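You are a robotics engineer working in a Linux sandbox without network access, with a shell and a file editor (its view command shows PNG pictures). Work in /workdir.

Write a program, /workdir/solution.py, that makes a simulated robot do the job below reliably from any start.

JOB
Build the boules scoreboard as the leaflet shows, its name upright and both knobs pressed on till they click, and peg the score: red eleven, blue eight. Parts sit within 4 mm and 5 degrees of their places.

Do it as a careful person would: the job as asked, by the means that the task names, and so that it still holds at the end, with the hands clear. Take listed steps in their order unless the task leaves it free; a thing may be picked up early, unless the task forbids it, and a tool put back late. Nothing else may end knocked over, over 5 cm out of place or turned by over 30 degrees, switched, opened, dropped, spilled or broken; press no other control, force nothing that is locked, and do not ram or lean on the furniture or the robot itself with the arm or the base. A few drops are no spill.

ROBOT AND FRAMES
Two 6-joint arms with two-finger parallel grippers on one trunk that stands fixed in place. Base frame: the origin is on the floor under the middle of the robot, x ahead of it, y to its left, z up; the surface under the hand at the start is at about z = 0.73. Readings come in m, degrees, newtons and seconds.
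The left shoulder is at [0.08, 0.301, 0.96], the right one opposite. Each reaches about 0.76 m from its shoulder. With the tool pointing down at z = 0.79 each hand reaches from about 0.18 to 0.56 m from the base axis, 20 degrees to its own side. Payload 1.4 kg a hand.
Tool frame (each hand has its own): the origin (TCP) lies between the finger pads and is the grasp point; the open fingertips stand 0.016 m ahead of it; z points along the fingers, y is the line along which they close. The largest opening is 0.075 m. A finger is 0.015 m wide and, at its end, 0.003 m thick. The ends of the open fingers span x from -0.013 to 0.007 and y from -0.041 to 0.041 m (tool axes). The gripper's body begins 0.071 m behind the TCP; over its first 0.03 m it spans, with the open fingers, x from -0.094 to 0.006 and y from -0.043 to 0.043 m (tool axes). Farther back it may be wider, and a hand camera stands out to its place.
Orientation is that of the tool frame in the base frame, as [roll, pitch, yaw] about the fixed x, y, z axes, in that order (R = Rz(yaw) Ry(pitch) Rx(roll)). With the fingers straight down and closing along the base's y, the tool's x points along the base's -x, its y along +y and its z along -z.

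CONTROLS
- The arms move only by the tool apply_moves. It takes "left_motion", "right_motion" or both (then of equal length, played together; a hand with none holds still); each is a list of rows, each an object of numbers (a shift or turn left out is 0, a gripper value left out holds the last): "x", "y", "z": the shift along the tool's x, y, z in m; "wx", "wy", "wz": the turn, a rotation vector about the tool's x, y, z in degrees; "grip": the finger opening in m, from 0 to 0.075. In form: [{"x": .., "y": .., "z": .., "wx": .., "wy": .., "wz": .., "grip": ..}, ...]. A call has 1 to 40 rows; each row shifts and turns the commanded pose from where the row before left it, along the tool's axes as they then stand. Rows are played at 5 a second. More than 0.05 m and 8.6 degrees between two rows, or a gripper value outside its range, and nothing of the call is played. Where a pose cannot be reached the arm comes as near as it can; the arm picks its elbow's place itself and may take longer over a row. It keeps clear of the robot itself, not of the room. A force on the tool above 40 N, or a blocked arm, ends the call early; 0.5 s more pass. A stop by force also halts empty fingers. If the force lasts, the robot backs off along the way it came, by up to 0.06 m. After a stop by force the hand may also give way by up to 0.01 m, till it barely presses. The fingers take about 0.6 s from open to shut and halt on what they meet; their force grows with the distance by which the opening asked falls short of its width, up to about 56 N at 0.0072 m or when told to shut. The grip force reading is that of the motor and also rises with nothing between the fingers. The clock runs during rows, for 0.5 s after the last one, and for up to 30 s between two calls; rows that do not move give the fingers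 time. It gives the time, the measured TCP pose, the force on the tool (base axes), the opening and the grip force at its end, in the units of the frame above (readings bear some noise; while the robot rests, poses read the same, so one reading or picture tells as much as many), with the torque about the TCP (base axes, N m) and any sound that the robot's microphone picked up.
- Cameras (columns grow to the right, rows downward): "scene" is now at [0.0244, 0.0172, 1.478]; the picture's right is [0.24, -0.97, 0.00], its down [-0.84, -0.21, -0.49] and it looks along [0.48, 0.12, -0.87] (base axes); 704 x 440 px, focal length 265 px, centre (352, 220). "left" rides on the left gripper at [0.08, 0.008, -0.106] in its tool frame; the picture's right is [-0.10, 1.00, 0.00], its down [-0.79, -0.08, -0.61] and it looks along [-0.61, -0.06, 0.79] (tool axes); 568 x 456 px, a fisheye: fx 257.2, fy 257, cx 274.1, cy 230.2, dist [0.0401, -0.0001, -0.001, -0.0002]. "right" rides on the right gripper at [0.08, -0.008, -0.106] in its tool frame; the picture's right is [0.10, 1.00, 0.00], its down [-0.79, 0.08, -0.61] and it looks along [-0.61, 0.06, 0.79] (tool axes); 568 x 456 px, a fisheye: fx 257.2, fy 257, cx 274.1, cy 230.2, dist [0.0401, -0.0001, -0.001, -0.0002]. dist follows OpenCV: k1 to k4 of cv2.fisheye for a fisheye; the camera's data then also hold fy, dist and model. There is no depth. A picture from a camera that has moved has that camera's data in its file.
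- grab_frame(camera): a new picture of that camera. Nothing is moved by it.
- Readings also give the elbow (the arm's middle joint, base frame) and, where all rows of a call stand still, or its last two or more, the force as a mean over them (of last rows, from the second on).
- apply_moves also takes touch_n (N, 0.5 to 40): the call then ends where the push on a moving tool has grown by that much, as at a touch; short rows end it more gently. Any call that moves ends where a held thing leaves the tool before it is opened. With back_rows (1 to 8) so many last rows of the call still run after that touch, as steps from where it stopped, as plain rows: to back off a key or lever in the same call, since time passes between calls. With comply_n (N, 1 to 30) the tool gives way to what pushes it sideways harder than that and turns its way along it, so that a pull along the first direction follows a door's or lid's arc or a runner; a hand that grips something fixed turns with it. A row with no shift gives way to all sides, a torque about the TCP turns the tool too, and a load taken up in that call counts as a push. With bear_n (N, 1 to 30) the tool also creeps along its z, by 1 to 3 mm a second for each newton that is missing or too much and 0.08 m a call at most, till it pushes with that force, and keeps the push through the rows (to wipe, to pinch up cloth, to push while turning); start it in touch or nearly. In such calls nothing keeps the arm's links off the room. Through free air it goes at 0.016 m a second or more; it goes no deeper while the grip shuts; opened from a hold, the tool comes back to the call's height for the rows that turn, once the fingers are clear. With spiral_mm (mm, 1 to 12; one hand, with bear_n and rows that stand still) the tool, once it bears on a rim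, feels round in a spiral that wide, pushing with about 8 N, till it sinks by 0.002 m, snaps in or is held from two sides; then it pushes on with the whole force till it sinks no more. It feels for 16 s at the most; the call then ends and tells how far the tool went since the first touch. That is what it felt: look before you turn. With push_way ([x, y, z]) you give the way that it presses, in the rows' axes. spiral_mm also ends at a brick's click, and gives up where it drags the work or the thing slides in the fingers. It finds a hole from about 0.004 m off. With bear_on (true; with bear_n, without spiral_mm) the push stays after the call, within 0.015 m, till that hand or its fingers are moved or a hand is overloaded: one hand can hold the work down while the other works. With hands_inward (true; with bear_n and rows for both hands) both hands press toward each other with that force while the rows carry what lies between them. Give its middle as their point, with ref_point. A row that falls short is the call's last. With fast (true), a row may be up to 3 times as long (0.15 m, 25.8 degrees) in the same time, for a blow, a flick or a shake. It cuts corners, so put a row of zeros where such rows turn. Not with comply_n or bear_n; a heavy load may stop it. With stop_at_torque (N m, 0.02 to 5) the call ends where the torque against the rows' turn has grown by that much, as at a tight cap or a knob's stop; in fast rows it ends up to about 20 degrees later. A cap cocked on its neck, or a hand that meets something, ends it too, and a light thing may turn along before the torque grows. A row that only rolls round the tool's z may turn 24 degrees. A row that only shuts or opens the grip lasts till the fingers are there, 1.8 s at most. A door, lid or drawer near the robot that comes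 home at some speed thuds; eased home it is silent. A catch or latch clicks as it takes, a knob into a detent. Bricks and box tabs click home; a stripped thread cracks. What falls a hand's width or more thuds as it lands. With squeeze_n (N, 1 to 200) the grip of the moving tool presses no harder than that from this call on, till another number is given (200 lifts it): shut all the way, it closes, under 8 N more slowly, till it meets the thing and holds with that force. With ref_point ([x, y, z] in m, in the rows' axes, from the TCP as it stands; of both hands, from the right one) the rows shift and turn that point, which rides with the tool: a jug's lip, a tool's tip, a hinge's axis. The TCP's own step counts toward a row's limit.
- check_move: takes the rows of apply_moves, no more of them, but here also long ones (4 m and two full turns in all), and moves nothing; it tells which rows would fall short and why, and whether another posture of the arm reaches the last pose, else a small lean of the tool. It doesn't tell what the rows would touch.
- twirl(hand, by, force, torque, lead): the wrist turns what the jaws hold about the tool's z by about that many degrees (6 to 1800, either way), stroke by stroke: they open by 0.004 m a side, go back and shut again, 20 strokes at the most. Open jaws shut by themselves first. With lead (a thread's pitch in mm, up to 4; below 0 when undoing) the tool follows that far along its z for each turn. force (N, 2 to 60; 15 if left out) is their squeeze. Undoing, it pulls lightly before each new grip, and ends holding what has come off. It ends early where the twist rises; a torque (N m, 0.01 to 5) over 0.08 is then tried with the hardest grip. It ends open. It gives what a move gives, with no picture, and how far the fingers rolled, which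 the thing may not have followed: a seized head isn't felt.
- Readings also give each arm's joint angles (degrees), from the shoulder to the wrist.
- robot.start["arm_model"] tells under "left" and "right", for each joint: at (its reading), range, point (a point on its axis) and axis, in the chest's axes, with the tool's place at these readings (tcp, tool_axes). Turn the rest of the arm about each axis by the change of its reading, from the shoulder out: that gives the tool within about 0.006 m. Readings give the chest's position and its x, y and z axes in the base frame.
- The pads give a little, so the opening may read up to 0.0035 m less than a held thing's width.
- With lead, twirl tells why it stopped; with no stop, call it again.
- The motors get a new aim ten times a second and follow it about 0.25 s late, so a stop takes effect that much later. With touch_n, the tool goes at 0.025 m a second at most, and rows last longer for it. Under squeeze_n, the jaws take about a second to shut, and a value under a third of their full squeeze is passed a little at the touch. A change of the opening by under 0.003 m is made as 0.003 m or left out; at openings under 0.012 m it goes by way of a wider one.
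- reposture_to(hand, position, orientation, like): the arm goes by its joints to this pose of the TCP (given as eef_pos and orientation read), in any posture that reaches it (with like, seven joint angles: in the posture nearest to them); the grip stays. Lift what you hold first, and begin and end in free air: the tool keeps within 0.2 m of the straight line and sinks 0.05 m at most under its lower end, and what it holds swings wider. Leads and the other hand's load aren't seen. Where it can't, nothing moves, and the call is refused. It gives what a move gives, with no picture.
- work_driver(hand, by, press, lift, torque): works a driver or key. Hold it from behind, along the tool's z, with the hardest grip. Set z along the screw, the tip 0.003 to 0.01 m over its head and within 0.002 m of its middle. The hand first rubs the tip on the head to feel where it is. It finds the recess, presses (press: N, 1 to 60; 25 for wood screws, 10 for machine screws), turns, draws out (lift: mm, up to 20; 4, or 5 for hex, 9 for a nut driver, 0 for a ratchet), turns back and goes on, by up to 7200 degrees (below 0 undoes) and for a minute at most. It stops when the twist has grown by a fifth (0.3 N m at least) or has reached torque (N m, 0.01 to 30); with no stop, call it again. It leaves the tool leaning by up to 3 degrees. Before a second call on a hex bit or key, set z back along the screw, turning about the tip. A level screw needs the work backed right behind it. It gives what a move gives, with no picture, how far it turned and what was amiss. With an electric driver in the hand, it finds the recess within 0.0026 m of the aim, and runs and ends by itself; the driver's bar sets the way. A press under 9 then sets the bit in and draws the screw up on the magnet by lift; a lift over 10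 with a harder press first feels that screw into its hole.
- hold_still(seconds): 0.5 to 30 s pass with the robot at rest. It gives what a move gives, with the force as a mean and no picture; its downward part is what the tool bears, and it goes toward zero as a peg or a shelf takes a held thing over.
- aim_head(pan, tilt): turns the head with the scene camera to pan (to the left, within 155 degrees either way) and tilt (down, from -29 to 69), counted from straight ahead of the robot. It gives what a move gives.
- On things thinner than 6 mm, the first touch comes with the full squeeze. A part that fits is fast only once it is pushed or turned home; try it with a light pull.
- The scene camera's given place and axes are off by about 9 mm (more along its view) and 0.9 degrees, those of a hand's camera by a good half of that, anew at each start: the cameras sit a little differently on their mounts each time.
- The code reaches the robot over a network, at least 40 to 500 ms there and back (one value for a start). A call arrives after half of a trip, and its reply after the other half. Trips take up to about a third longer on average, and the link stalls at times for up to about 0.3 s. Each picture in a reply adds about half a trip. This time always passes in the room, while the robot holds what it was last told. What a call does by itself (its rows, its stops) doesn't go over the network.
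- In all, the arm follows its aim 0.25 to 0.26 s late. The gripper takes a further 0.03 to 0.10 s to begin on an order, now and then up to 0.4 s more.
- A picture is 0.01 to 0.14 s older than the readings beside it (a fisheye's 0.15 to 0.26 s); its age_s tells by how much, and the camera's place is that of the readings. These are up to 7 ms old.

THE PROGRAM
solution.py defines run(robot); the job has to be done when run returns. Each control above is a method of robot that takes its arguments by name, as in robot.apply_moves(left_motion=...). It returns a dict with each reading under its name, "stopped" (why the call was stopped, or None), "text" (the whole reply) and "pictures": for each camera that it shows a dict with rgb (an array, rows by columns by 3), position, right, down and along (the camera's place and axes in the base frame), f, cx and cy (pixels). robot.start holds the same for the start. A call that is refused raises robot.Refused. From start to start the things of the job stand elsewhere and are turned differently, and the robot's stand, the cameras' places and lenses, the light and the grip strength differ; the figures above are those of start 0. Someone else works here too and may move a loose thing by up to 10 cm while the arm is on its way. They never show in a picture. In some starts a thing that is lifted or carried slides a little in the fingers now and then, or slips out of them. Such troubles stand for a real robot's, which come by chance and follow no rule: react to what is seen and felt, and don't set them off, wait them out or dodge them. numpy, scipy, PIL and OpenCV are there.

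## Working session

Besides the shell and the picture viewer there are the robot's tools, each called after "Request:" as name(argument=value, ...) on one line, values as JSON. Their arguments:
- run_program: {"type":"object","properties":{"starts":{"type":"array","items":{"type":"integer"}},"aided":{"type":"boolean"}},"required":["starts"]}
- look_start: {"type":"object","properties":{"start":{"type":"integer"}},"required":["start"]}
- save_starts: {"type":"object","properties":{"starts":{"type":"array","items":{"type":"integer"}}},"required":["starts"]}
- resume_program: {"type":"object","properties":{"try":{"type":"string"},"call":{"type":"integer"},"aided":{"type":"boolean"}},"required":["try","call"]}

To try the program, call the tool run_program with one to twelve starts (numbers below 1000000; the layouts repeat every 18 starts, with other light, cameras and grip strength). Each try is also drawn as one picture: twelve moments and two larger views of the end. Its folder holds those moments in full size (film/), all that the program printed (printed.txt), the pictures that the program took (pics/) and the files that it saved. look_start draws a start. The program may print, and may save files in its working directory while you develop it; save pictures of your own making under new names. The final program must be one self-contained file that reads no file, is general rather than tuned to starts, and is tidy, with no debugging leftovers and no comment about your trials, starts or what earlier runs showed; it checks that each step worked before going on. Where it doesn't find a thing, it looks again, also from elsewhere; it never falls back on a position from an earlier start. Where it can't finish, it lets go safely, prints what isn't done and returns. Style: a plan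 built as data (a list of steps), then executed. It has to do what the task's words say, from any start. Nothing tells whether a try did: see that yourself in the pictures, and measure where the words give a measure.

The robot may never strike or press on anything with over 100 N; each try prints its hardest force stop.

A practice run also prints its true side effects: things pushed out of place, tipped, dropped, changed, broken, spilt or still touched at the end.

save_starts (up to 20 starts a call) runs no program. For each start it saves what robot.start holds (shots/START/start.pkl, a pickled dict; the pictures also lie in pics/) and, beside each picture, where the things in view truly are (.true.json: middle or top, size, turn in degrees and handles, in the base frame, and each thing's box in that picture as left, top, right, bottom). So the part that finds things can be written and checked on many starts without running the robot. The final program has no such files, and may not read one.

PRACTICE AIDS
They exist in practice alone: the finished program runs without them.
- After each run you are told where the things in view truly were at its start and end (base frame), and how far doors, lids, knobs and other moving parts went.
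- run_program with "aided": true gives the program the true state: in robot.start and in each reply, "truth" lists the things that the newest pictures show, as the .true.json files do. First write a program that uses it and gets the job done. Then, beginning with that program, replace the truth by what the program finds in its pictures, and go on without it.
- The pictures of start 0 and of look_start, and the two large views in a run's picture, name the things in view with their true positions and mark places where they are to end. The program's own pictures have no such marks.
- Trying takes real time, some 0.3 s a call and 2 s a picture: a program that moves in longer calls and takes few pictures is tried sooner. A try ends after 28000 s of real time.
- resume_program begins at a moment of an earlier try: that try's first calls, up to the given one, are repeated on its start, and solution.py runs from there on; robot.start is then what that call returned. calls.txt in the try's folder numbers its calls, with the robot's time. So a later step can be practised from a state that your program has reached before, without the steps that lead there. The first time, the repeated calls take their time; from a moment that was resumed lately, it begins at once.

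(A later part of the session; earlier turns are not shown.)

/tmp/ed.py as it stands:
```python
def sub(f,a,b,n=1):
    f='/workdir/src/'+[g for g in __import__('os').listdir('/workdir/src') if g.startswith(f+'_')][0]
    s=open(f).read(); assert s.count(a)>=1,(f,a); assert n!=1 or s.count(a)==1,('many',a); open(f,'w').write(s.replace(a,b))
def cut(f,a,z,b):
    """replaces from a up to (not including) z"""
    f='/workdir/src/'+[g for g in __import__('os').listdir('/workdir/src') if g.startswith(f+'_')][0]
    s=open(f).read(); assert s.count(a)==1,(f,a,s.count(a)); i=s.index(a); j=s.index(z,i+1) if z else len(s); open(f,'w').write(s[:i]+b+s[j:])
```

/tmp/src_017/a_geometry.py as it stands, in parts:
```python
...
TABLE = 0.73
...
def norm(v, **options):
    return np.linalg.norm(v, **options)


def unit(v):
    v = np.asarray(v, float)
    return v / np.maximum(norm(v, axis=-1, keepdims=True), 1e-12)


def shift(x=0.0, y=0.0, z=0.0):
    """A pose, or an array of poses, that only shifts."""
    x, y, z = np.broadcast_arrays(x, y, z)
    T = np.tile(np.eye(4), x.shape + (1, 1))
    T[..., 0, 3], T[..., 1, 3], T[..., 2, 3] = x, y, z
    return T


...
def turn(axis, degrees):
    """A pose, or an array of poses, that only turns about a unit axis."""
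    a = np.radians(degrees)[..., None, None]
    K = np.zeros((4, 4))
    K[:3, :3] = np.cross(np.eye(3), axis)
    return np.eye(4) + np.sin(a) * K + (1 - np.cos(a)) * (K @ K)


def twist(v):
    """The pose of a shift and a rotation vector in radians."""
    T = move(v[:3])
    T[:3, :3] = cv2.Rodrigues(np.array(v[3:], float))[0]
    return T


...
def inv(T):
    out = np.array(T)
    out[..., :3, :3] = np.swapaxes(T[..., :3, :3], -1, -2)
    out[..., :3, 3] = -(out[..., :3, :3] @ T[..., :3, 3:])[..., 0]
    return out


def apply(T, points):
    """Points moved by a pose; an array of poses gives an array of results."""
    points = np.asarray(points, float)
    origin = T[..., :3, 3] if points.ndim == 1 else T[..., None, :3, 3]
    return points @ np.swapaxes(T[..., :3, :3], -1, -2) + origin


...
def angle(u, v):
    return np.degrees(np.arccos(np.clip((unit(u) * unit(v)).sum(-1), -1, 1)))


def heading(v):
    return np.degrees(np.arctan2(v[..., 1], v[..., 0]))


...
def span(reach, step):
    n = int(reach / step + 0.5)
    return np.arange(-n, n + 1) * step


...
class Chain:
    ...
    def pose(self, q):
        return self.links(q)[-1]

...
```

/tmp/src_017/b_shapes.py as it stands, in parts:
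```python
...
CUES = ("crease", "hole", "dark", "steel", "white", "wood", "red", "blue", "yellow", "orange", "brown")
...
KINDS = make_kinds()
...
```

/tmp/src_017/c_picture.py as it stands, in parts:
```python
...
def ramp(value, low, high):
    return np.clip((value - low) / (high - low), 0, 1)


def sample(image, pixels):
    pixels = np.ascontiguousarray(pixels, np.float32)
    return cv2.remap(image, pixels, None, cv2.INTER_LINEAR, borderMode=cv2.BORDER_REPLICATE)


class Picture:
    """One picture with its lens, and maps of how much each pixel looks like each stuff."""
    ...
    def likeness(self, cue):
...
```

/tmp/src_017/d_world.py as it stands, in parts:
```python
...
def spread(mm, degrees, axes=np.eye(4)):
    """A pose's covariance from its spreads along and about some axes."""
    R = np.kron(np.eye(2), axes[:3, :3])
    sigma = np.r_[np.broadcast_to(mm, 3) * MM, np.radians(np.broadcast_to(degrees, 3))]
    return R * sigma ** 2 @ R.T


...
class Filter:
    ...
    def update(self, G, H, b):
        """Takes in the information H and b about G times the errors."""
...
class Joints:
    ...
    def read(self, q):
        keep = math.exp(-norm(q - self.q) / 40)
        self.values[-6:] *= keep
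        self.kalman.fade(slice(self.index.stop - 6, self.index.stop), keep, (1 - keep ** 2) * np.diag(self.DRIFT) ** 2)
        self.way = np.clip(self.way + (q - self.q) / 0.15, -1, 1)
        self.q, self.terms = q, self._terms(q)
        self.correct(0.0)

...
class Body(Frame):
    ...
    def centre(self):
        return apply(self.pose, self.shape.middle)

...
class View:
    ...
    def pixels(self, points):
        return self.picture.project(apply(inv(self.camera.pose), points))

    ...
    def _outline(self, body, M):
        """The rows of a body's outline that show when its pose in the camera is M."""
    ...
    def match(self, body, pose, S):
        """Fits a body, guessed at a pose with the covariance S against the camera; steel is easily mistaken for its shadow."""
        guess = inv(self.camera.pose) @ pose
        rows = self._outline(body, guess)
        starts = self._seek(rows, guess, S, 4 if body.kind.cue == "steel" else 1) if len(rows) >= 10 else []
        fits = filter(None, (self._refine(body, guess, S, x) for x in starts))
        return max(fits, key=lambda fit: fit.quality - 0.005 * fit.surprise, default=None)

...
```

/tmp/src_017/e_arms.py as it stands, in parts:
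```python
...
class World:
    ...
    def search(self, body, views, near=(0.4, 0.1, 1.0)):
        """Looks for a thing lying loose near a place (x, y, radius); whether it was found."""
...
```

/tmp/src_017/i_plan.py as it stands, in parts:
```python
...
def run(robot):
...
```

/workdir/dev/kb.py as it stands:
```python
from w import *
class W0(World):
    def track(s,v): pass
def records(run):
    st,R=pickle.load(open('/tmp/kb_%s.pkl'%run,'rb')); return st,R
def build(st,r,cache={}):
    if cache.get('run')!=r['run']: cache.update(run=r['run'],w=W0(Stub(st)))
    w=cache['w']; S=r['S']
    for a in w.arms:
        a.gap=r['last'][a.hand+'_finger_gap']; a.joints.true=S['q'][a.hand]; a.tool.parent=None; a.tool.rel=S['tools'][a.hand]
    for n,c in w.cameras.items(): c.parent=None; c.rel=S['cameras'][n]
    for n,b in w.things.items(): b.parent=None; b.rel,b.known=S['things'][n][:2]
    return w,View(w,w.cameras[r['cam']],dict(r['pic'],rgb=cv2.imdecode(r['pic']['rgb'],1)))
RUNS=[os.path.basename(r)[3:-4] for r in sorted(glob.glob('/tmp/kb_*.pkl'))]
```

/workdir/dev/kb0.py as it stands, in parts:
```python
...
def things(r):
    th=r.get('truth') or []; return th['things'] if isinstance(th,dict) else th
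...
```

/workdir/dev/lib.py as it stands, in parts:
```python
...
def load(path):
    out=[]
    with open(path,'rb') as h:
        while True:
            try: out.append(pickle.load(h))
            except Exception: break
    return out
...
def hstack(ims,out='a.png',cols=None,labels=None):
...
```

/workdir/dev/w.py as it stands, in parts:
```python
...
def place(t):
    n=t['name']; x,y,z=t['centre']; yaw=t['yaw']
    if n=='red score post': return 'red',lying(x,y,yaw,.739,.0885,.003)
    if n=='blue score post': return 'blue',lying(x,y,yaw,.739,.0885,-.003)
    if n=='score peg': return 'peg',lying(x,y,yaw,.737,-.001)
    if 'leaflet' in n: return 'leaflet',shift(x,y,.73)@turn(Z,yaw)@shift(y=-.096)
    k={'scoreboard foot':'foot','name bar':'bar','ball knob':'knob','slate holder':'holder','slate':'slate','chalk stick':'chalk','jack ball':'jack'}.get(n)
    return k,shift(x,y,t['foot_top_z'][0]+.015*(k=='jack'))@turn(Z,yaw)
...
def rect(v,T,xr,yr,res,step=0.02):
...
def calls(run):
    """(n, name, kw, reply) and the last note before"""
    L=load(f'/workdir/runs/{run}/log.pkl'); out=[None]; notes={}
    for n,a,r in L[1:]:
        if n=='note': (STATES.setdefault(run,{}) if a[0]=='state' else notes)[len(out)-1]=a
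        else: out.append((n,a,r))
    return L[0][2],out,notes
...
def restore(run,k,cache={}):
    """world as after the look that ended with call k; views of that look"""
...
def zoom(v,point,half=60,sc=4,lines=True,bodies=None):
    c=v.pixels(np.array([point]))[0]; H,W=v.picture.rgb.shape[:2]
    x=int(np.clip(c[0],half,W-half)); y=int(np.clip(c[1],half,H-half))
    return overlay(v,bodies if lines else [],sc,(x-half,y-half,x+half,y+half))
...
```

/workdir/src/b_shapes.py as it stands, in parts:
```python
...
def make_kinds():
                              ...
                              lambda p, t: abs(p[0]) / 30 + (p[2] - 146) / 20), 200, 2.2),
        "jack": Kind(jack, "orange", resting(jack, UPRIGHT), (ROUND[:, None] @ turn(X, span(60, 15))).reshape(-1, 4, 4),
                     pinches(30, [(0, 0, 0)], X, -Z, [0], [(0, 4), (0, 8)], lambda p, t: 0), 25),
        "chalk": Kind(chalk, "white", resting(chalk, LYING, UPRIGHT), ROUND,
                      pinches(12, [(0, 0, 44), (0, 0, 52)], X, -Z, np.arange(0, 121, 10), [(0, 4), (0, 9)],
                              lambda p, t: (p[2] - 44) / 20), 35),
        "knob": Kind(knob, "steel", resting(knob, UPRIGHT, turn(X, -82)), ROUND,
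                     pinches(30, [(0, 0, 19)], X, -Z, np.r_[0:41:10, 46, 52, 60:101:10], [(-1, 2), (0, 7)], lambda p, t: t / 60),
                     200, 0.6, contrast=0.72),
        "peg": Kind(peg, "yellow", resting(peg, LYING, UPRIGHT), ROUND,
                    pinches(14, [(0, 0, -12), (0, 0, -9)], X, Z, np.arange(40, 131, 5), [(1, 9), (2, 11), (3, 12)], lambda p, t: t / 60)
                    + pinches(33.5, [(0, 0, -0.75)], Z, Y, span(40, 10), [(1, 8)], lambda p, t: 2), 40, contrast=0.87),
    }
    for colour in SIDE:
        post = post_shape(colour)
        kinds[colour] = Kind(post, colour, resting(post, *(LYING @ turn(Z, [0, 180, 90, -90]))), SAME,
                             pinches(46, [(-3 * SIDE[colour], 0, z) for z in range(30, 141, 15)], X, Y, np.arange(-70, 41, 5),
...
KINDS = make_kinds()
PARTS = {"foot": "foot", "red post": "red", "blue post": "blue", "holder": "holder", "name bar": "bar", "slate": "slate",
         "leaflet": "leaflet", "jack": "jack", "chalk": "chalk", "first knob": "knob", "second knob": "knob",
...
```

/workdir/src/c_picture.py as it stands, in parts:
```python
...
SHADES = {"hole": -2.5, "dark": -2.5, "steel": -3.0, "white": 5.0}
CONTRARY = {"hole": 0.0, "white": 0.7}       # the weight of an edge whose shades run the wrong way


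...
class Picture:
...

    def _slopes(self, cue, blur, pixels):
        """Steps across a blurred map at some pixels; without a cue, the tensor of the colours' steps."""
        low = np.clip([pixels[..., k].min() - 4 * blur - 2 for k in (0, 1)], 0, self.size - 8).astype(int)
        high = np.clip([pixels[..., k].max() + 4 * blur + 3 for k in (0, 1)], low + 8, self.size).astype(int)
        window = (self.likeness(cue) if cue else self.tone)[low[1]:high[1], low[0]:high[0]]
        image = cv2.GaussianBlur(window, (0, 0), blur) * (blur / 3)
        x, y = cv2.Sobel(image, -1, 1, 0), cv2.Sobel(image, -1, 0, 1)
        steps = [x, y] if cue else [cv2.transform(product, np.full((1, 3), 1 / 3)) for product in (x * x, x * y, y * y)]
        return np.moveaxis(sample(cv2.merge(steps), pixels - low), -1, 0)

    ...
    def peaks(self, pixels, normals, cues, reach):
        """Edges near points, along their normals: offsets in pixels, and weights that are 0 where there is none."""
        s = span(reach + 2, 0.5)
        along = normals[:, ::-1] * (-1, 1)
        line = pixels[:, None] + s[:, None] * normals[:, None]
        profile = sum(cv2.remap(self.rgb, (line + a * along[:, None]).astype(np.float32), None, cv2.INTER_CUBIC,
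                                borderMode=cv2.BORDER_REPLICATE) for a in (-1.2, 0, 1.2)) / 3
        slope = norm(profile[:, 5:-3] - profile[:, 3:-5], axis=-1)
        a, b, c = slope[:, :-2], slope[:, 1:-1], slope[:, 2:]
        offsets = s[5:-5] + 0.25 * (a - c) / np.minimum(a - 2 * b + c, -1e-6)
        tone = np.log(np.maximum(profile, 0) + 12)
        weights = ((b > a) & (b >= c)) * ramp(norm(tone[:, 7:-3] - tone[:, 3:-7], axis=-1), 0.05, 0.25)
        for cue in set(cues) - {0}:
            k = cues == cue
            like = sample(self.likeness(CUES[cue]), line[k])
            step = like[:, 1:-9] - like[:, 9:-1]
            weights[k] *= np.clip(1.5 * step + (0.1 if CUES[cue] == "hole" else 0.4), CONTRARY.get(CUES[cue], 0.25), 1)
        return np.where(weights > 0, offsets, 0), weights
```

View /workdir/pics/a.png

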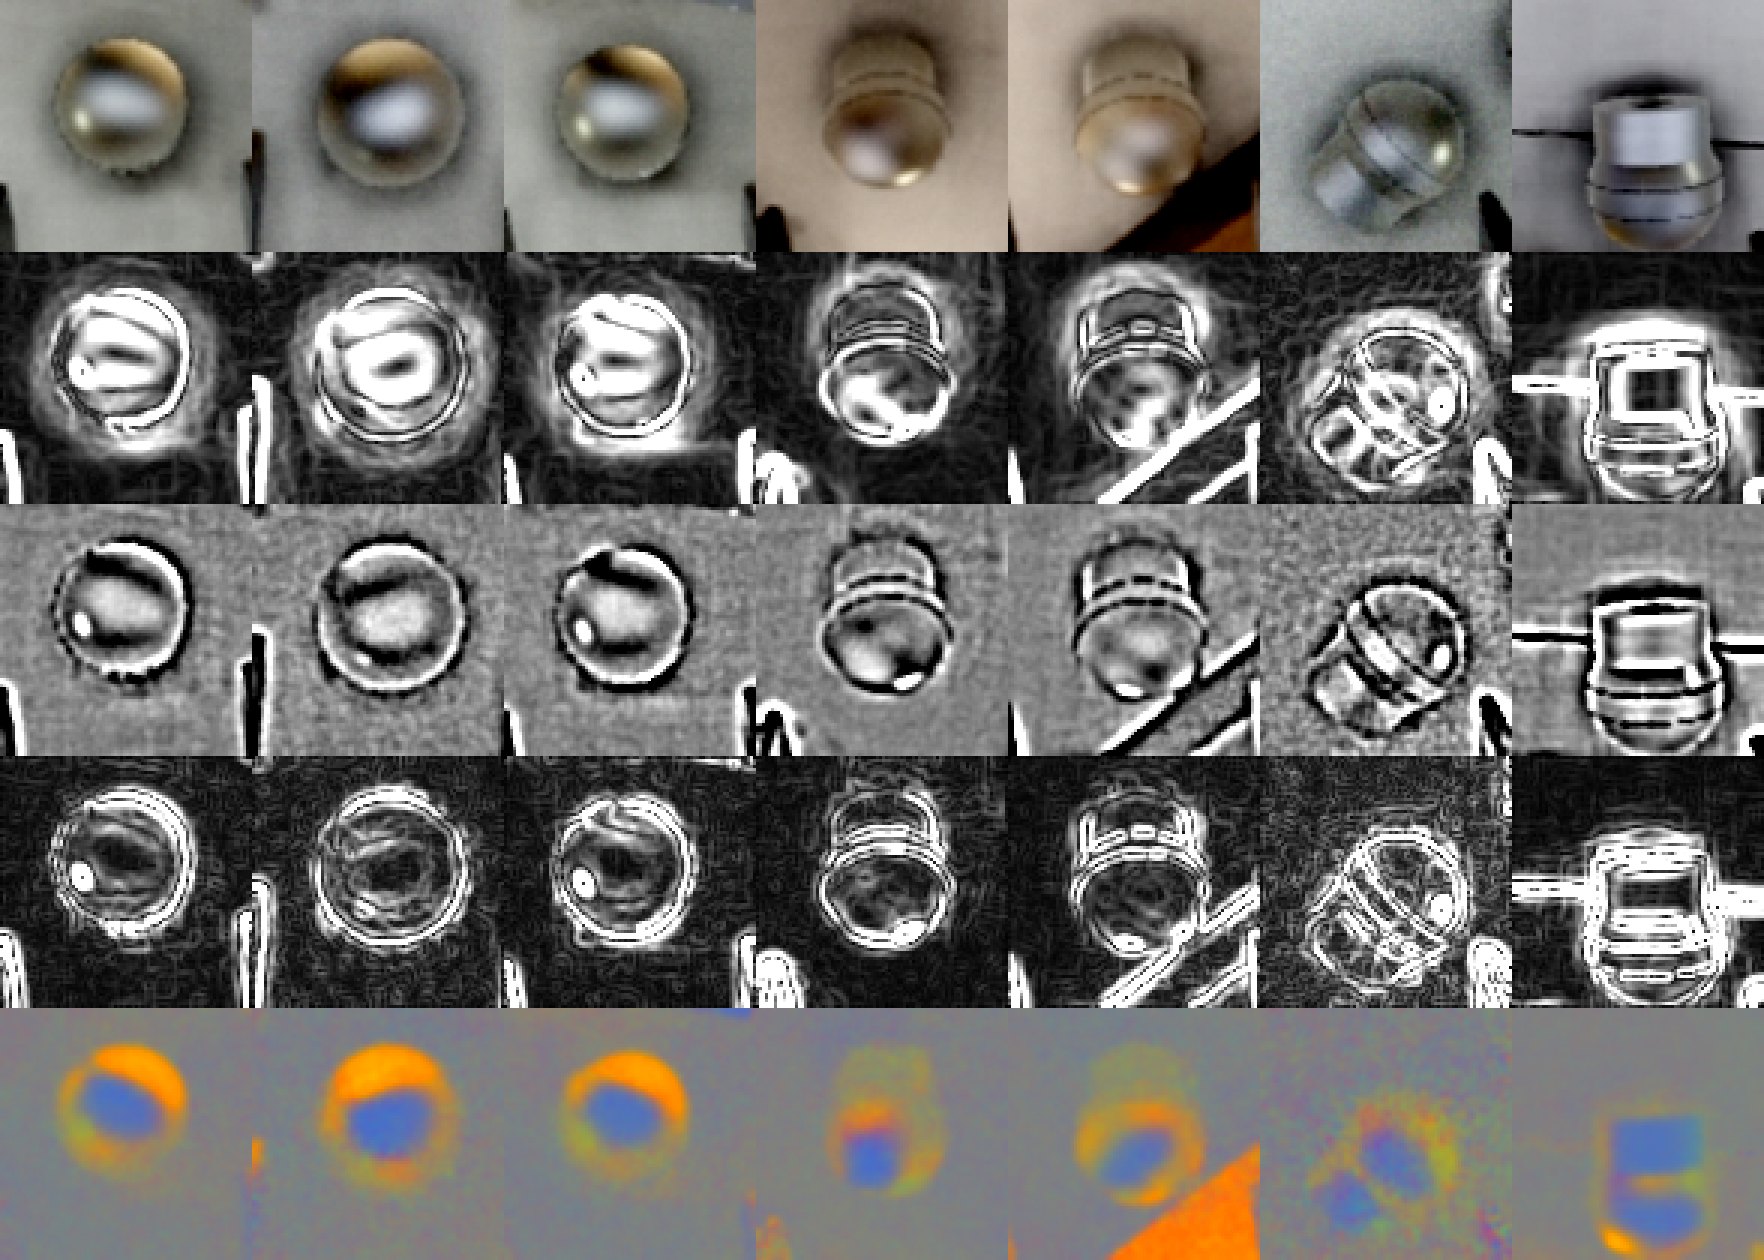

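```bash
cd /workdir/dev; cat > k2.py <<'E'
from kb import *
exec(open(os.environ['VAR']).read()) if os.environ.get('VAR') else None
NAMES={'scoreboard foot':'foot','slate holder':'holder'}
def offset(r):
    d=[]
    for t in r['truth']:
        if t['name'] in NAMES and r['S']['things'][NAMES[t['name']]][1]:
            e=r['S']['things'][NAMES[t['name']]][0][:3,3]-t['centre']; e[2]=0
            if norm(e)<0.02: d.append(e)
    return d
def setup(w,p):
    ks=[w.things['first knob'],w.things['second knob']]; b=min(ks,key=lambda b:norm(b.pose[:2,3]-p[:2]))
    b.rel=shift(p[0],p[1],TABLE); b.known=True
    o=ks[b is ks[0]]
    if norm(o.pose[:3,3]-b.pose[:3,3])<0.029: o.known=False
    return b
def cases(run):
    st,R=records(run)
    for r in R:
        held=[v[0][:3,3] for n,v in r['S']['things'].items() if 'knob' in n and v[2]=='hand']
        for t in r['knobs']:
            if abs(t['centre'][2]-0.747)<0.0006 and all(norm(h-t['centre'])>0.04 for h in held): yield st,r,t
def label(run):
    G={}; off=[]
    for st,r,t in cases(run): off+=offset(r)
    off=np.median(off,0)
    for st,r,t in cases(run):
        w,v=build(st,r); p=np.array(t['centre'])+off; b=setup(w,p)
        f=v.match(b,b.pose,spread((4,4,.1),.1))
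        if f and f.length>40: G.setdefault(tuple(t['centre']),[]).append(((b.pose@twist(f.shift))[:2,3],f.quality*f.length))
    out={}
    for c,g in G.items():
        P=np.array([a for a,_ in g]); W=np.array([b for _,b in g]); m=P[np.argmax([(W*np.exp(-(norm(P-p,axis=1)/0.002)**2)).sum() for p in P])]
        for _ in range(3): u=W*np.exp(-(norm(P-m,axis=1)/0.002)**2); m=u@P/u.sum()
        if len(g)>=3: out[c]=m
    return out
def test(run):
    L=pickle.load(open('/tmp/klab.pkl','rb'))[run]; out=[]; rnd=np.random.default_rng(0)
    for st,r,t in cases(run):
        p=L.get(tuple(t['centre']))
        if p is None: continue
        w,v=build(st,r); b=setup(w,p); P0=b.pose; eye=v.camera.pose[:3,3]; c=b.centre; d=norm(eye-c)
        rows=v._outline(b,inv(v.camera.pose)@P0)
        if len(rows)<25: continue
        e=rnd.normal(size=2)*0.003; f=v.match(b,P0@shift(*e),spread((4,4,.1),.1))
        err=norm(np.cross(apply(P0@shift(*e)@twist(f.shift),b.shape.middle)-c,unit(eye-c)))*1e3 if f else 99
        f0=v.match(b,P0,spread((1,1,.1),.1))
        a=rnd.uniform(0,6.3); Pn=P0@shift(np.cos(a)*.022,np.sin(a)*.022); fn=v.match(b,Pn,spread((2,2,.1),.1))
        Pf=P0@shift(np.cos(a)*.06,np.sin(a)*.06); ff=v.match(b,Pf,spread((4,4,.1),.1))
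        q=lambda f:f.quality if f and f.length>25 else np.nan
        out.append(('%d_%s:%d'%(int(run[:3]),run[9:],r['k']),b.name,d,unit(eye-c)[2],err,q(f),q(f0),q(fn),q(ff)))
    return out
if __name__=='__main__':
    from multiprocessing import Pool
    if sys.argv[1]=='label': pickle.dump(dict(zip(RUNS,Pool(2).map(label,RUNS,1))),open('/tmp/klab.pkl','wb'))
    else:
        R=sum(Pool(2).map(test,RUNS,1),[]); pickle.dump(R,open('/tmp/kres_%s.pkl'%sys.argv[1],'wb')); A=np.array([r[2:] for r in R])
        pc=lambda x,*p:' '.join('%.2f'%v for v in np.nanpercentile(x,p))
        for nm,m in (('close',A[:,0]<0.2),('far',A[:,0]>=0.2)):
            a=A[m]; print(sys.argv[1],nm,len(a),'err med %.2f >2: %.3f >3: %.3f'%(np.median(a[:,2]),(a[:,2]>2).mean(),(a[:,2]>3).mean()),'| q true',pc(a[:,4],1,5,25,50),'| near',pc(a[:,5],50,90,99),'| off',pc(a[:,6],50,90,99))
E
cat > /tmp/v1.py <<'E'
import json
PAR=dict(lo=0.03,hi=0.12,own=0,sat=0.02,sig=2.0,contrast=1.0,old=0.0,k=2/3); PAR.update(json.loads(os.environ.get('PAR','{}')))
STEEL=CUES.index('steel'); _peaks,_evidence=Picture.peaks,Picture.evidence
KINDS['knob'].contrast=PAR['contrast']
def peaks(self,pixels,normals,cues,reach):
    if STEEL not in cues: return _peaks(self,pixels,normals,cues,reach)
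    s = span(reach + 2, 0.5)
    along = normals[:, ::-1] * (-1, 1)
    line = pixels[:, None] + s[:, None] * normals[:, None]
    profile = sum(cv2.remap(self.rgb, (line + a * along[:, None]).astype(np.float32), None, cv2.INTER_CUBIC, borderMode=cv2.BORDER_REPLICATE) for a in (-1.2, 0, 1.2)) / 3
    slope = norm(profile[:, 5:-3] - profile[:, 3:-5], axis=-1)
    a, b, c = slope[:, :-2], slope[:, 1:-1], slope[:, 2:]
    offsets = s[5:-5] + 0.25 * (a - c) / np.minimum(a - 2 * b + c, -1e-6)
    tone = np.log(np.maximum(profile, 0) + 12)
    st=tone[:, 7:-3] - tone[:, 3:-7]; sharp=st-PAR['k']*(tone[:,10:]-tone[:,:-10]-st)
    sharp=(sharp*unit(st)).sum(-1)
    weights = ((b > a) & (b >= c)) * ramp(sharp,PAR['lo'],PAR['hi'])
    return np.where(weights > 0, offsets, 0), weights
def evidence(self,pixels,normals,cues,blur):
    if STEEL not in cues: return _evidence(self,pixels,normals,cues,blur)
    low = np.clip([pixels[..., k].min() - 4 * blur - 6 for k in (0, 1)], 0, self.size - 8).astype(int)
    high = np.clip([pixels[..., k].max() + 4 * blur + 7 for k in (0, 1)], low + 8, self.size).astype(int)
    t=self.tone[low[1]:high[1], low[0]:high[0]].mean(-1); hp=t-cv2.GaussianBlur(t,(0,0),PAR['sig'])
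    x,y=cv2.Sobel(hp,-1,1,0)/8,cv2.Sobel(hp,-1,0,1)/8; m=x*x+y*y+PAR['sat']**2
    T=cv2.GaussianBlur(cv2.merge([(x*x-y*y)/m,2*x*y/m]),(0,0),blur*0.7)
    u,v=np.moveaxis(sample(T,pixels-low),-1,0); nx,ny=normals.T.astype(np.float32)
    return u*(nx*nx-ny*ny)+2*v*nx*ny+(PAR['old']*_evidence(self,pixels,normals,cues,blur) if PAR['old'] else 0)
Picture.peaks,Picture.evidence=peaks,evidence
E
time VAR=/tmp/v1.py python k2.py label; time python k2.py old; time VAR=/tmp/v1.py python k2.py v1
```

```text
old close 254 err med 0.56 >2: 0.193 >3: 0.142 | q true 0.32 0.41 0.61 0.71 | near 0.18 0.31 0.46 | off 0.11 0.31 0.55
old far 454 err med 0.47 >2: 0.130 >3: 0.090 | q true 0.35 0.50 0.75 0.89 | near 0.22 0.47 0.63 | off 0.13 0.38 0.65
v1 close 254 err med 0.44 >2: 0.024 >3: 0.004 | q true 0.54 0.61 0.70 0.76 | near 0.26 0.38 0.46 | off 0.22 0.41 0.66
v1 far 454 err med 0.46 >2: 0.053 >3: 0.026 | q true 0.51 0.60 0.69 0.76 | near 0.28 0.43 0.56 | off 0.23 0.44 0.56
real	0m45.202s
user	1m25.933s
sys	0m2.292s

real	1m28.807s
user	2m54.437s
sys	0m0.885s

real	1m19.105s
user	2m34.656s
sys	0m1.124s
```

```bash
cd /workdir/dev; for p in '{"lo":0.05,"hi":0.15}' '{"lo":0.04,"hi":0.09}' '{"sat":0.012}' '{"old":0.5}' '{"k":0.45}' '{"k":1.0,"lo":0.05,"hi":0.15}'; do echo $p; PAR=$p VAR=/tmp/v1.py python k2.py t; done
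```

```text
{"lo":0.05,"hi":0.15}
t close 254 err med 0.44 >2: 0.024 >3: 0.004 | q true 0.52 0.59 0.68 0.75 | near 0.20 0.33 0.42 | off 0.16 0.35 0.62
t far 454 err med 0.46 >2: 0.057 >3: 0.026 | q true 0.48 0.58 0.68 0.75 | near 0.24 0.41 0.57 | off 0.19 0.39 0.54
{"lo":0.04,"hi":0.09}
t close 254 err med 0.44 >2: 0.024 >3: 0.004 | q true 0.56 0.62 0.70 0.76 | near 0.28 0.41 0.52 | off 0.23 0.45 0.65
t far 454 err med 0.46 >2: 0.057 >3: 0.029 | q true 0.52 0.60 0.69 0.76 | near 0.31 0.45 0.56 | off 0.25 0.45 0.57
{"sat":0.012}
t close 254 err med 0.44 >2: 0.028 >3: 0.012 | q true 0.51 0.61 0.70 0.75 | near 0.26 0.38 0.46 | off 0.22 0.39 0.64
t far 454 err med 0.46 >2: 0.051 >3: 0.026 | q true 0.51 0.60 0.69 0.76 | near 0.29 0.44 0.59 | off 0.23 0.43 0.60
{"old":0.5}
t close 254 err med 0.44 >2: 0.031 >3: 0.004 | q true 0.55 0.61 0.70 0.76 | near 0.26 0.38 0.47 | off 0.21 0.39 0.63
t far 454 err med 0.45 >2: 0.055 >3: 0.031 | q true 0.51 0.60 0.69 0.76 | near 0.29 0.44 0.57 | off 0.24 0.42 0.57
{"k":0.45}
t close 254 err med 0.44 >2: 0.024 >3: 0.004 | q true 0.52 0.61 0.70 0.76 | near 0.26 0.39 0.49 | off 0.20 0.38 0.67
t far 454 err med 0.45 >2: 0.057 >3: 0.031 | q true 0.47 0.61 0.69 0.76 | near 0.31 0.45 0.56 | off 0.23 0.43 0.55
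{"k":1.0,"lo":0.05,"hi":0.15}
t close 254 err med 0.45 >2: 0.024 >3: 0.004 | q true 0.48 0.56 0.67 0.74 | near 0.21 0.33 0.43 | off 0.17 0.38 0.63
t far 454 err med 0.48 >2: 0.055 >3: 0.029 | q true 0.41 0.53 0.66 0.74 | near 0.22 0.39 0.56 | off 0.20 0.38 0.53
```

```bash
cd /workdir/dev; cat > /tmp/e1.py <<'E'
exec(open('/tmp/ed.py').read())
sub('c','''CONTRARY = {"hole": 0.0, "white": 0.7}       # the weight of an edge whose shades run the wrong way
''','''CONTRARY = {"hole": 0.0, "white": 0.7, "steel": 1.0}     # the weight of an edge whose shades run the wrong way
STEEL = CUES.index("steel")      # it mirrors the table, so only the sharpness of its rim tells it from its shadow
''')
cut('c','    def _slopes(self, cue, blur, pixels):','    def peaks(','''    def _window(self, image, pixels, margin):
        """The part of a map round some pixels, and their places in it."""
        low = np.clip([pixels[..., k].min() - margin for k in (0, 1)], 0, self.size - 8).astype(int)
        high = np.clip([pixels[..., k].max() + margin + 1 for k in (0, 1)], low + 8, self.size).astype(int)
        return image[low[1]:high[1], low[0]:high[0]], pixels - low

    def _slopes(self, cue, blur, pixels):
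        """Steps across a blurred map at some pixels; without a cue, the tensor of the colours' steps."""
        window, pixels = self._window(self.likeness(cue) if cue else self.tone, pixels, 4 * blur + 2)
        image = cv2.GaussianBlur(window, (0, 0), blur) * (blur / 3)
        x, y = cv2.Sobel(image, -1, 1, 0), cv2.Sobel(image, -1, 0, 1)
        steps = [x, y] if cue else [cv2.transform(product, np.full((1, 3), 1 / 3)) for product in (x * x, x * y, y * y)]
        return np.moveaxis(sample(cv2.merge(steps), pixels), -1, 0)

    def _grain(self, blur, pixels):
        """The direction of the sharp edges near some pixels, as the cosine and sine of twice its angle."""
        window, pixels = self._window(self.tone, pixels, 4 * blur + 6)
        fine = window.mean(-1) - cv2.GaussianBlur(window.mean(-1), (0, 0), 2)
        x, y = cv2.Sobel(fine, -1, 1, 0), cv2.Sobel(fine, -1, 0, 1)
        grain = np.dstack([x * x - y * y, 2 * x * y]) / (x * x + y * y + 0.025)[..., None]
        return np.moveaxis(sample(cv2.GaussianBlur(grain, (0, 0), 0.7 * blur), pixels), -1, 0)

    def evidence(self, pixels, normals, cues, blur):
        """How well blurred edges fit each of many outlines, point by point."""
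        nx, ny = normals.T.astype(np.float32)
        if STEEL in cues:
            cosine, sine = self._grain(blur, pixels)
            return cosine * (nx * nx - ny * ny) + 2 * sine * nx * ny
        xx, xy, yy = self._slopes(None, blur, pixels)
        across = np.maximum(xx * nx * nx + 2 * xy * nx * ny + yy * ny * ny, 0)
        score = 0.4 * np.tanh((np.sqrt(across) - np.sqrt(np.maximum(xx + yy - across, 0))) / 0.25)
        for cue in set(cues) - {0}:
            k = cues == cue
            x, y = self._slopes(CUES[cue], blur, pixels[:, k])
            score[:, k] += 0.6 * np.tanh(-(x * nx[k] + y * ny[k]) / 0.7)
        return score

''')
sub('c','''        weights = ((b > a) & (b >= c)) * ramp(norm(tone[:, 7:-3] - tone[:, 3:-7], axis=-1), 0.05, 0.25)
''','''        short, long = tone[:, 7:-3] - tone[:, 3:-7], tone[:, 10:] - tone[:, :-10]
        sharpness = ((5 * short - 2 * long) / 3 * unit(short)).sum(-1)
        weights = ((b > a) & (b >= c)) * (ramp(sharpness, 0.05, 0.15) if STEEL in cues else ramp(norm(short, axis=-1), 0.05, 0.25))
''')
sub('b',"200, 0.6, contrast=0.72)","200, 0.6, contrast=0.92)")
E
python /tmp/e1.py; time python k2.py new; sed -i 's/4 if body.kind.cue == "steel" else 1/int(os.environ.get("RIV",4)) if body.kind.cue == "steel" else 1/' ../src/d_world.py; time RIV=1 python k2.py riv1; sed -i 's/int(os.environ.get("RIV",4)) if body/4 if body/' ../src/d_world.py
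```

```text
new close 254 err med 0.44 >2: 0.024 >3: 0.004 | q true 0.56 0.64 0.74 0.81 | near 0.22 0.36 0.46 | off 0.18 0.38 0.67
new far 454 err med 0.46 >2: 0.057 >3: 0.026 | q true 0.52 0.63 0.74 0.82 | near 0.26 0.44 0.61 | off 0.21 0.42 0.58
riv1 close 254 err med 0.45 >2: 0.035 >3: 0.008 | q true 0.55 0.63 0.74 0.81 | near 0.20 0.36 0.47 | off 0.15 0.35 0.66
riv1 far 454 err med 0.45 >2: 0.068 >3: 0.033 | q true 0.52 0.63 0.74 0.82 | near 0.24 0.42 0.62 | off 0.18 0.39 0.55
real	1m21.691s
user	2m39.922s
sys	0m1.047s

real	0m53.001s
user	1m42.718s
sys	0m0.850s
```

```bash
cd /workdir/dev; cat > k3.py <<'E'
from k2 import *
def lcases(run):
    st,R=records(run)
    for r in R:
        held=[v[0][:3,3] for n,v in r['S']['things'].items() if 'knob' in n and v[2]=='hand']
        for t in r['knobs']:
            if abs(t['centre'][2]-0.744)<0.0016 and all(norm(h-t['centre'])>0.04 for h in held): yield st,r,t
def srch(w,v,p):
    b=setup(w,p); rows=v._outline(b,inv(v.camera.pose)@b.pose); d=norm(v.camera.pose[:3,3]-b.centre)
    if len(rows)<35 or d>0.3: return None
    b.known=False; b.tumbled=True; w.adopt=lambda *a:None; w.lay=lambda b,pose,c:setattr(b,'rel',pose)
    ok=w.search(b,[v],(p[0],p[1],0.06)); b.known=True
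    return b,ok,d
def up(run):
    L=pickle.load(open('/tmp/klab.pkl','rb'))[run]; out=[]
    for st,r,t in list(cases(run))[::3]:
        p=L.get(tuple(t['centre']))
        if p is None: continue
        w,v=build(st,r); s=srch(w,v,p)
        if s: b,ok,d=s; out.append(('%d_%s:%d'%(int(run[:3]),run[9:],r['k']),d,ok,b.pose[2,2]>0.9,norm(b.centre[:2]-p)*1e3,b.centre[2]))
    return out
def ly(run):
    out=[]
    for st,r,t in lcases(run):
        w,v=build(st,r); p=np.array(t['centre'])+np.median(offset(r),0); s=srch(w,v,p)
        if s:
            b,ok,d=s; im=cv2.resize(zoom(v,p,int(7/d),2,ok,[b]),(190,190)); cv2.putText(im,'%s:%d %s'%(run[9:],r['k'],'-' if not ok else 'UP' if b.pose[2,2]>.9 else '%.0f'%heading(b.pose[:3,2])),(3,14),0,0.5,(255,0,255),1); out.append(im)
    return out
if __name__=='__main__':
    from multiprocessing import Pool
    if 'u' in sys.argv[1]:
        R=sum(Pool(2).map(up,RUNS,1),[]); A=np.array([r[1:] for r in R],float)
        print(len(A),'missed',(A[:,1]==0).sum(),'lying',((A[:,1]==1)&(A[:,2]==0)).sum(),'err>4',((A[:,1]==1)&(A[:,2]==1)&(A[:,3]>4)).sum())
        print([(r[0],round(r[1],2),r[2],bool(r[3]),round(r[4]),round(r[5],3)) for r in R if not(r[2] and r[3] and r[4]<4)])
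    if 'l' in sys.argv[1]: hstack(sum(Pool(2).map(ly,RUNS,1),[]),cols=10)
E
time python k3.py ul | sed 's/np.float64//g'
```

```text
136 missed 2 lying 3 err>4 9
[('16_18:158', (0.21), True, False, 3, (0.747)), ('16_19:231', (0.21), True, True, 11, (0.749)), ('16_21:189', (0.11), True, True, 8, (0.749)), ('16_25:42', (0.25), True, True, 9, (0.749)), ('16_25:526', (0.19), False, True, 0, (0.749)), ('16_26:61', (0.29), True, True, 5, (0.749)), ('17_36:41', (0.18), True, False, 2, (0.747)), ('17_36:295', (0.23), False, True, 0, (0.749)), ('17_38:98', (0.18), True, False, 3, (0.747)), ('17_38:156', (0.23), True, True, 7, (0.749)), ('17_42:337', (0.18), True, True, 5, (0.749)), ('17_43:67', (0.11), True, True, 8, (0.749)), ('17_43:348', (0.16), True, True, 4, (0.749)), ('17_45:224', (0.17), True, True, 4, (0.749))]
real	3m10.429s
user	5m19.217s
sys	0m2.490s
```

View /workdir/pics/a.png

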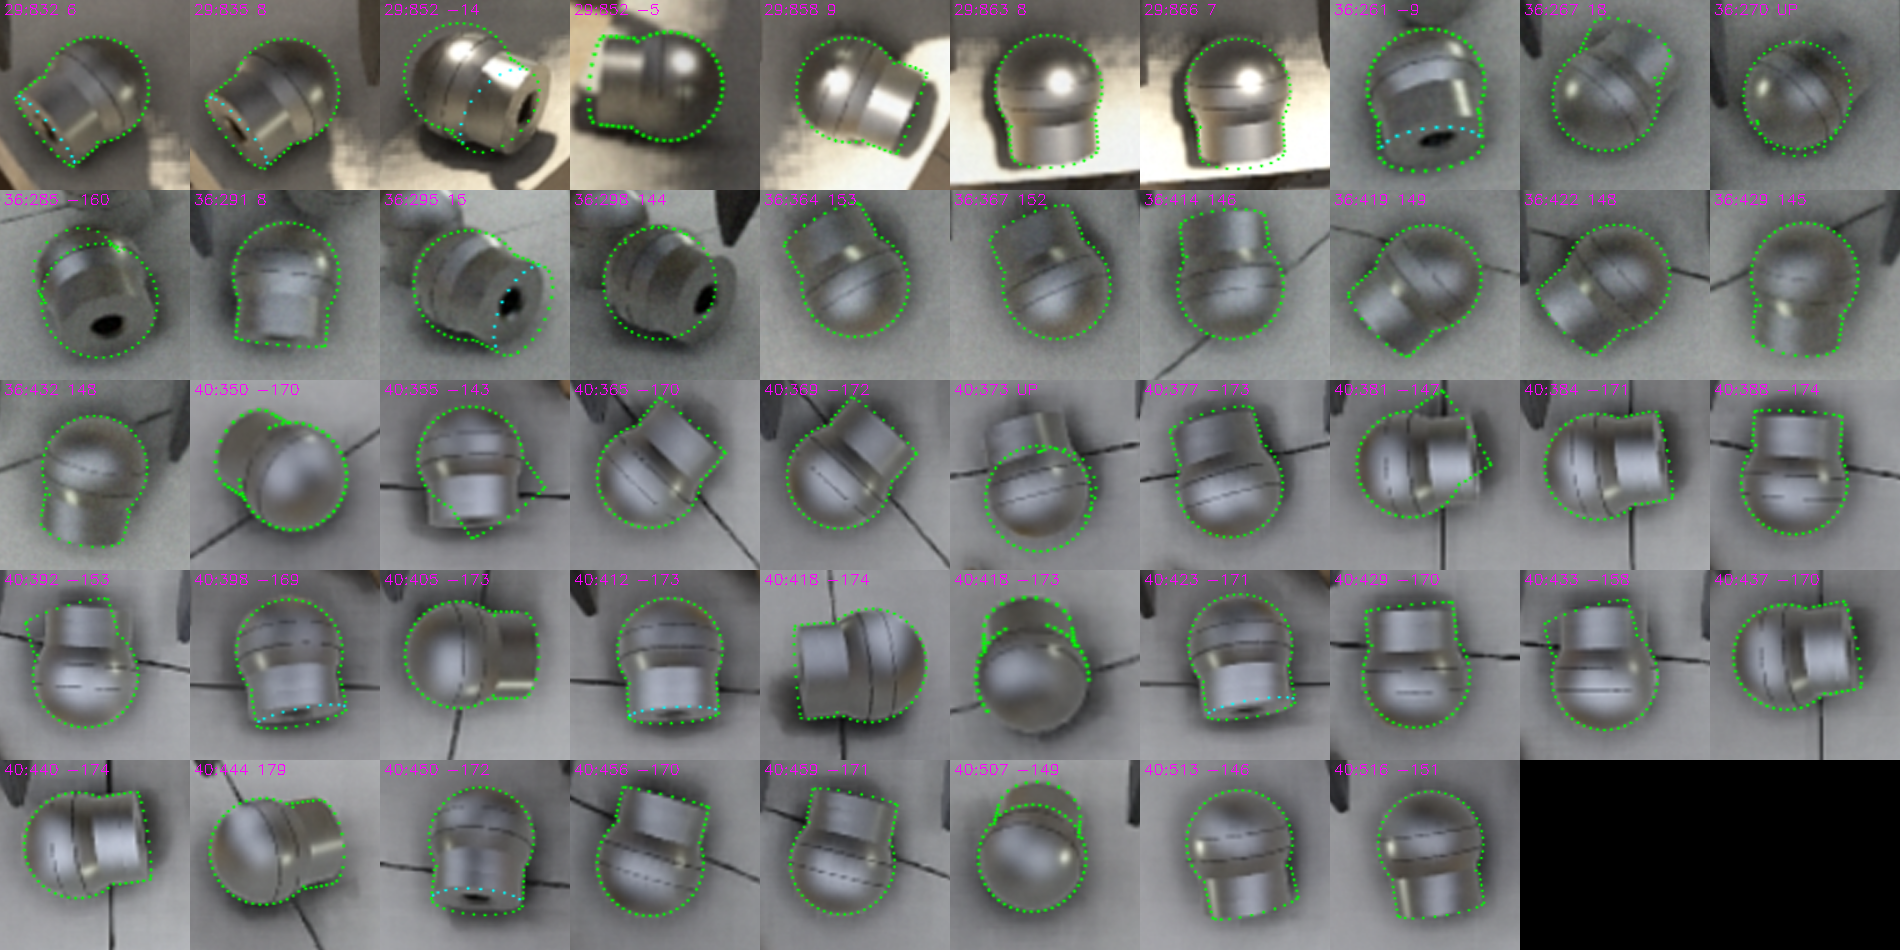

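```bash
cd /workdir; L=1 dev/tr 017_start40 345 530 | grep -v "^[0-9]* se[0-9]\|! bring\|! place\|! play\|^[0-9]* place\|^[0-9]* bring\|push\|fingers 46" | sed -E '/ look /s/ (foot|rpos|bpos|hold|nbar|slat|leaf|jack|chal|fpeg|speg|fkno) [0-9!/]+//g' | cut -c1-130
```

```text
345 observe right  
350 look left,right,scene
350 search second knob True [279.17 -155.2]
350 take second knob left grip [0 -7 20] z[0 0.98 -0.17]
355 search second knob True [429.4 -229.91]
355 look left skno 78
355 take second knob right grip [0 -7 21] z[0 0.94 -0.34]
361 search second knob True [293.05 -154.78]
361 look right skno 63
361 take second knob right grip [0 -2 20] z[0 0.72 -0.69]
365 look right skno 44
369 search second knob True [289.75 -150.34]
369 look right skno 49
369 take second knob right grip [0 -5 24] z[0 0.72 -0.69]
373 look right skno 43
377 search second knob True [291.45 -149.58]
377 look right skno 62
377 take second knob right grip [0 -6 23] z[0 0.79 -0.62]
381 look right skno 40
384 search second knob True [289.59 -151.9]
384 look right skno 52
384 take second knob right grip [0 -2 20] z[0 0.72 -0.69]
388 look right skno 48
392 search second knob True [279.54 -154.14]
392 look right skno 41
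392 take second knob left grip [0 -2 18] z[0 0.98 -0.17]
398 search second knob True [291.41 -148.94]
398 look left skno 47
398 take second knob right grip [0 -5 24] z[0 0.72 -0.69]
405 search second knob True [278.18 -147.33]
405 look right skno 49
405 take second knob left grip [0 -7 20] z[0 0.98 -0.17]
412 search second knob True [294.01 -147.95]
412 look left skno 37
412 lose second knob tumbled=False
412 ! take Trouble("the second knob isn't where it was")
412 find
412 observe left  
413 observe right  
418 look left,right,scene
418 search second knob True [277.61 -151.79]
418 take second knob left grip [0 -2 18] z[0 0.98 -0.17]
423 search second knob True [289.91 -152.51]
423 look left skno 53
423 take second knob right grip [0 -5 24] z[0 0.72 -0.69]
429 look right skno 51
433 search second knob True [294.59 -140.32]
433 look right skno 46
433 take second knob right grip [0 -6 23] z[0 0.79 -0.62]
437 look right skno 47
440 search second knob True [292.48 -148.4]
440 look right skno 57
440 take second knob right grip [0 -2 21] z[0 0.34 -0.94]
444 search second knob True [276.56 -157.84]
444 look right skno 44
444 take second knob left grip [0 -7 19] z[0 1 0]
450 search second knob True [289.15 -148.41]
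450 look left skno 54
450 take second knob right grip [0 -2 20] z[0 0.72 -0.69]
456 look right skno 45
459 look right skno 41
462 gl [-0.7 -1.3 0.1] deg 0.2 
463 gl [0.1 0.4 -1.1] deg 0.3 
464 fingers 0.0 -> 27.8 force 59
465 gl [-1.9 -1 -0.7] deg 0.5 
467 look right skno 52 
467 insert second knob short 0 strength 33
468 observe left   
473 look left,right skno 57/53 second knob off [7.7 4.31 35.21] rot [-0.84 1.2 0.17]
478 look left,right skno 35/59 second knob off [1.4 0.4 17.25] rot [0.04 0.16 0.28]
480 gl [0 0.1 5.9] deg 0.7 tip [-0.3 -0.2 13.9] rot [-0.3 0.6 0.1]
480 enter second knob short 0 strength 34
481 stir 1.5N r2 tip [1.5 0.9 13.8] rot [0.3 -0.3 -0.1]
482 stir 2.2N r3 tip [6.9 2 11.5] rot [0.5 -1.6 0.1]
483 stir 1.5N r2 tip [4.6 1.1 12.2] rot [0 -0.5 -0.1]
486 look left,right skno 33/47 second knob off [4.52 2.21 12.18] rot [-0.05 -0.54 -0.02]
487 stir 2.2N r3 tip [4.2 1.2 12.8] rot [0.4 -0.6 -0.1]
488 stir 3.0N r4 tip [3.9 1.9 12.2] rot [0.4 -0.8 -0.1]
489 stir 3.8N r5 tip [10.2 4.6 4.1] rot [1.1 -3.2 -0]
492 look left,right skno 36/100 second knob off [10.16 8.24 -3.52] rot [-5.78 7.38 0.14]
492 withdraw second knob short 0 strength 49
492 ! glide NoWay('out of reach')
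492 ! withdraw NoWay('out of reach')
492 ! insert NoWay('out of reach')
494 look right skno 39 second knob off [10.36 8.39 -3.69] rot [-5.55 7.13 0.16]
494 set_down right
494 put right 
499 look right skno 55 
502 gl [-0.1 0.8 0.1] deg 0.2 tip [122.7 180.1 -218] rot [-0.2 0.4 -27.5]
503 relax tip [122.7 180.5 -218.5] rot [-0.2 0.4 -27.6]
503 release right
504 fingers 43.8 -> 43.7 force 0
505 gl [-1.6 -0.9 -1.2] deg 0.2 
507 search second knob True [324.54 -134.82]
507 look right skno 53
507 take second knob left grip [0 -6 22] z[0 0.87 -0.5]
513 look left skno 49
516 search foot False 
516 look left skno 57
520 gl [-3 -1.9 0.7] deg 0.1 
521 gl [1.5 -0.8 1.6] deg 0.2 
522 gl [0.8 -1.9 1.3] deg 0.6 
523 gl [0.6 -0.1 1] deg 0.1 
524 fingers 0.0 -> 27.0 force 59
525 gl [-0.5 0.7 -4] deg 0.2 
527 search foot False 
527 look left skno 64 
527 insert second knob short 0 strength 21
529 observe right   
```

```bash
cd /workdir/dev; cat > nm.py <<'E'
from w import *
T=[]
for run in sys.argv[1:]:
    st,C,N=calls(run); best={}
    for k in sorted(N):
        if N[k][0]!='look': continue
        _,cams,S=N[k]; P,known,par=S['things']['name bar']
        if not known or par!='red post': continue
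        F=S['things']['foot'][0]
        for i,c in enumerate(cams):
            if c=='scene': continue
            e=apply(inv(P),S['cameras'][c][:3,3])-(0,0,.012); m=apply(inv(S['cameras'][c]),apply(P,np.array([0,0,.012])))
            if angle(m,Z)>45 or m[1]>0.02: continue
            sc=abs(unit(e)[1])/norm(e); front=apply(inv(F),S['cameras'][c][:3,3])[1]<0
            if sc>best.get(front,(0,))[0]: best[front]=(sc,k,i,np.sign(e[1]))
    for front,(sc,k,i,s) in best.items():
        w,V=restore(run,k); B=w.things['name bar'].pose@turn(Z,0 if s<0 else 180)@shift(y=-.012)@turn(X,90)
        im=np.array(rect(V[i],B,(-.1,.1),(-.006,.03),.00035,1)).astype(float); im=((im-im.mean())*2.2+128).clip(0,255).astype(np.uint8)
        cv2.putText(im,'%s %s'%(run[9:],'front' if front else 'back'),(3,14),0,0.5,(255,0,255),1); T.append(im)
hstack(T,cols=3)
E
python nm.py $(cd ../runs; ls -d 017_*)
```

```text
(no output)
```

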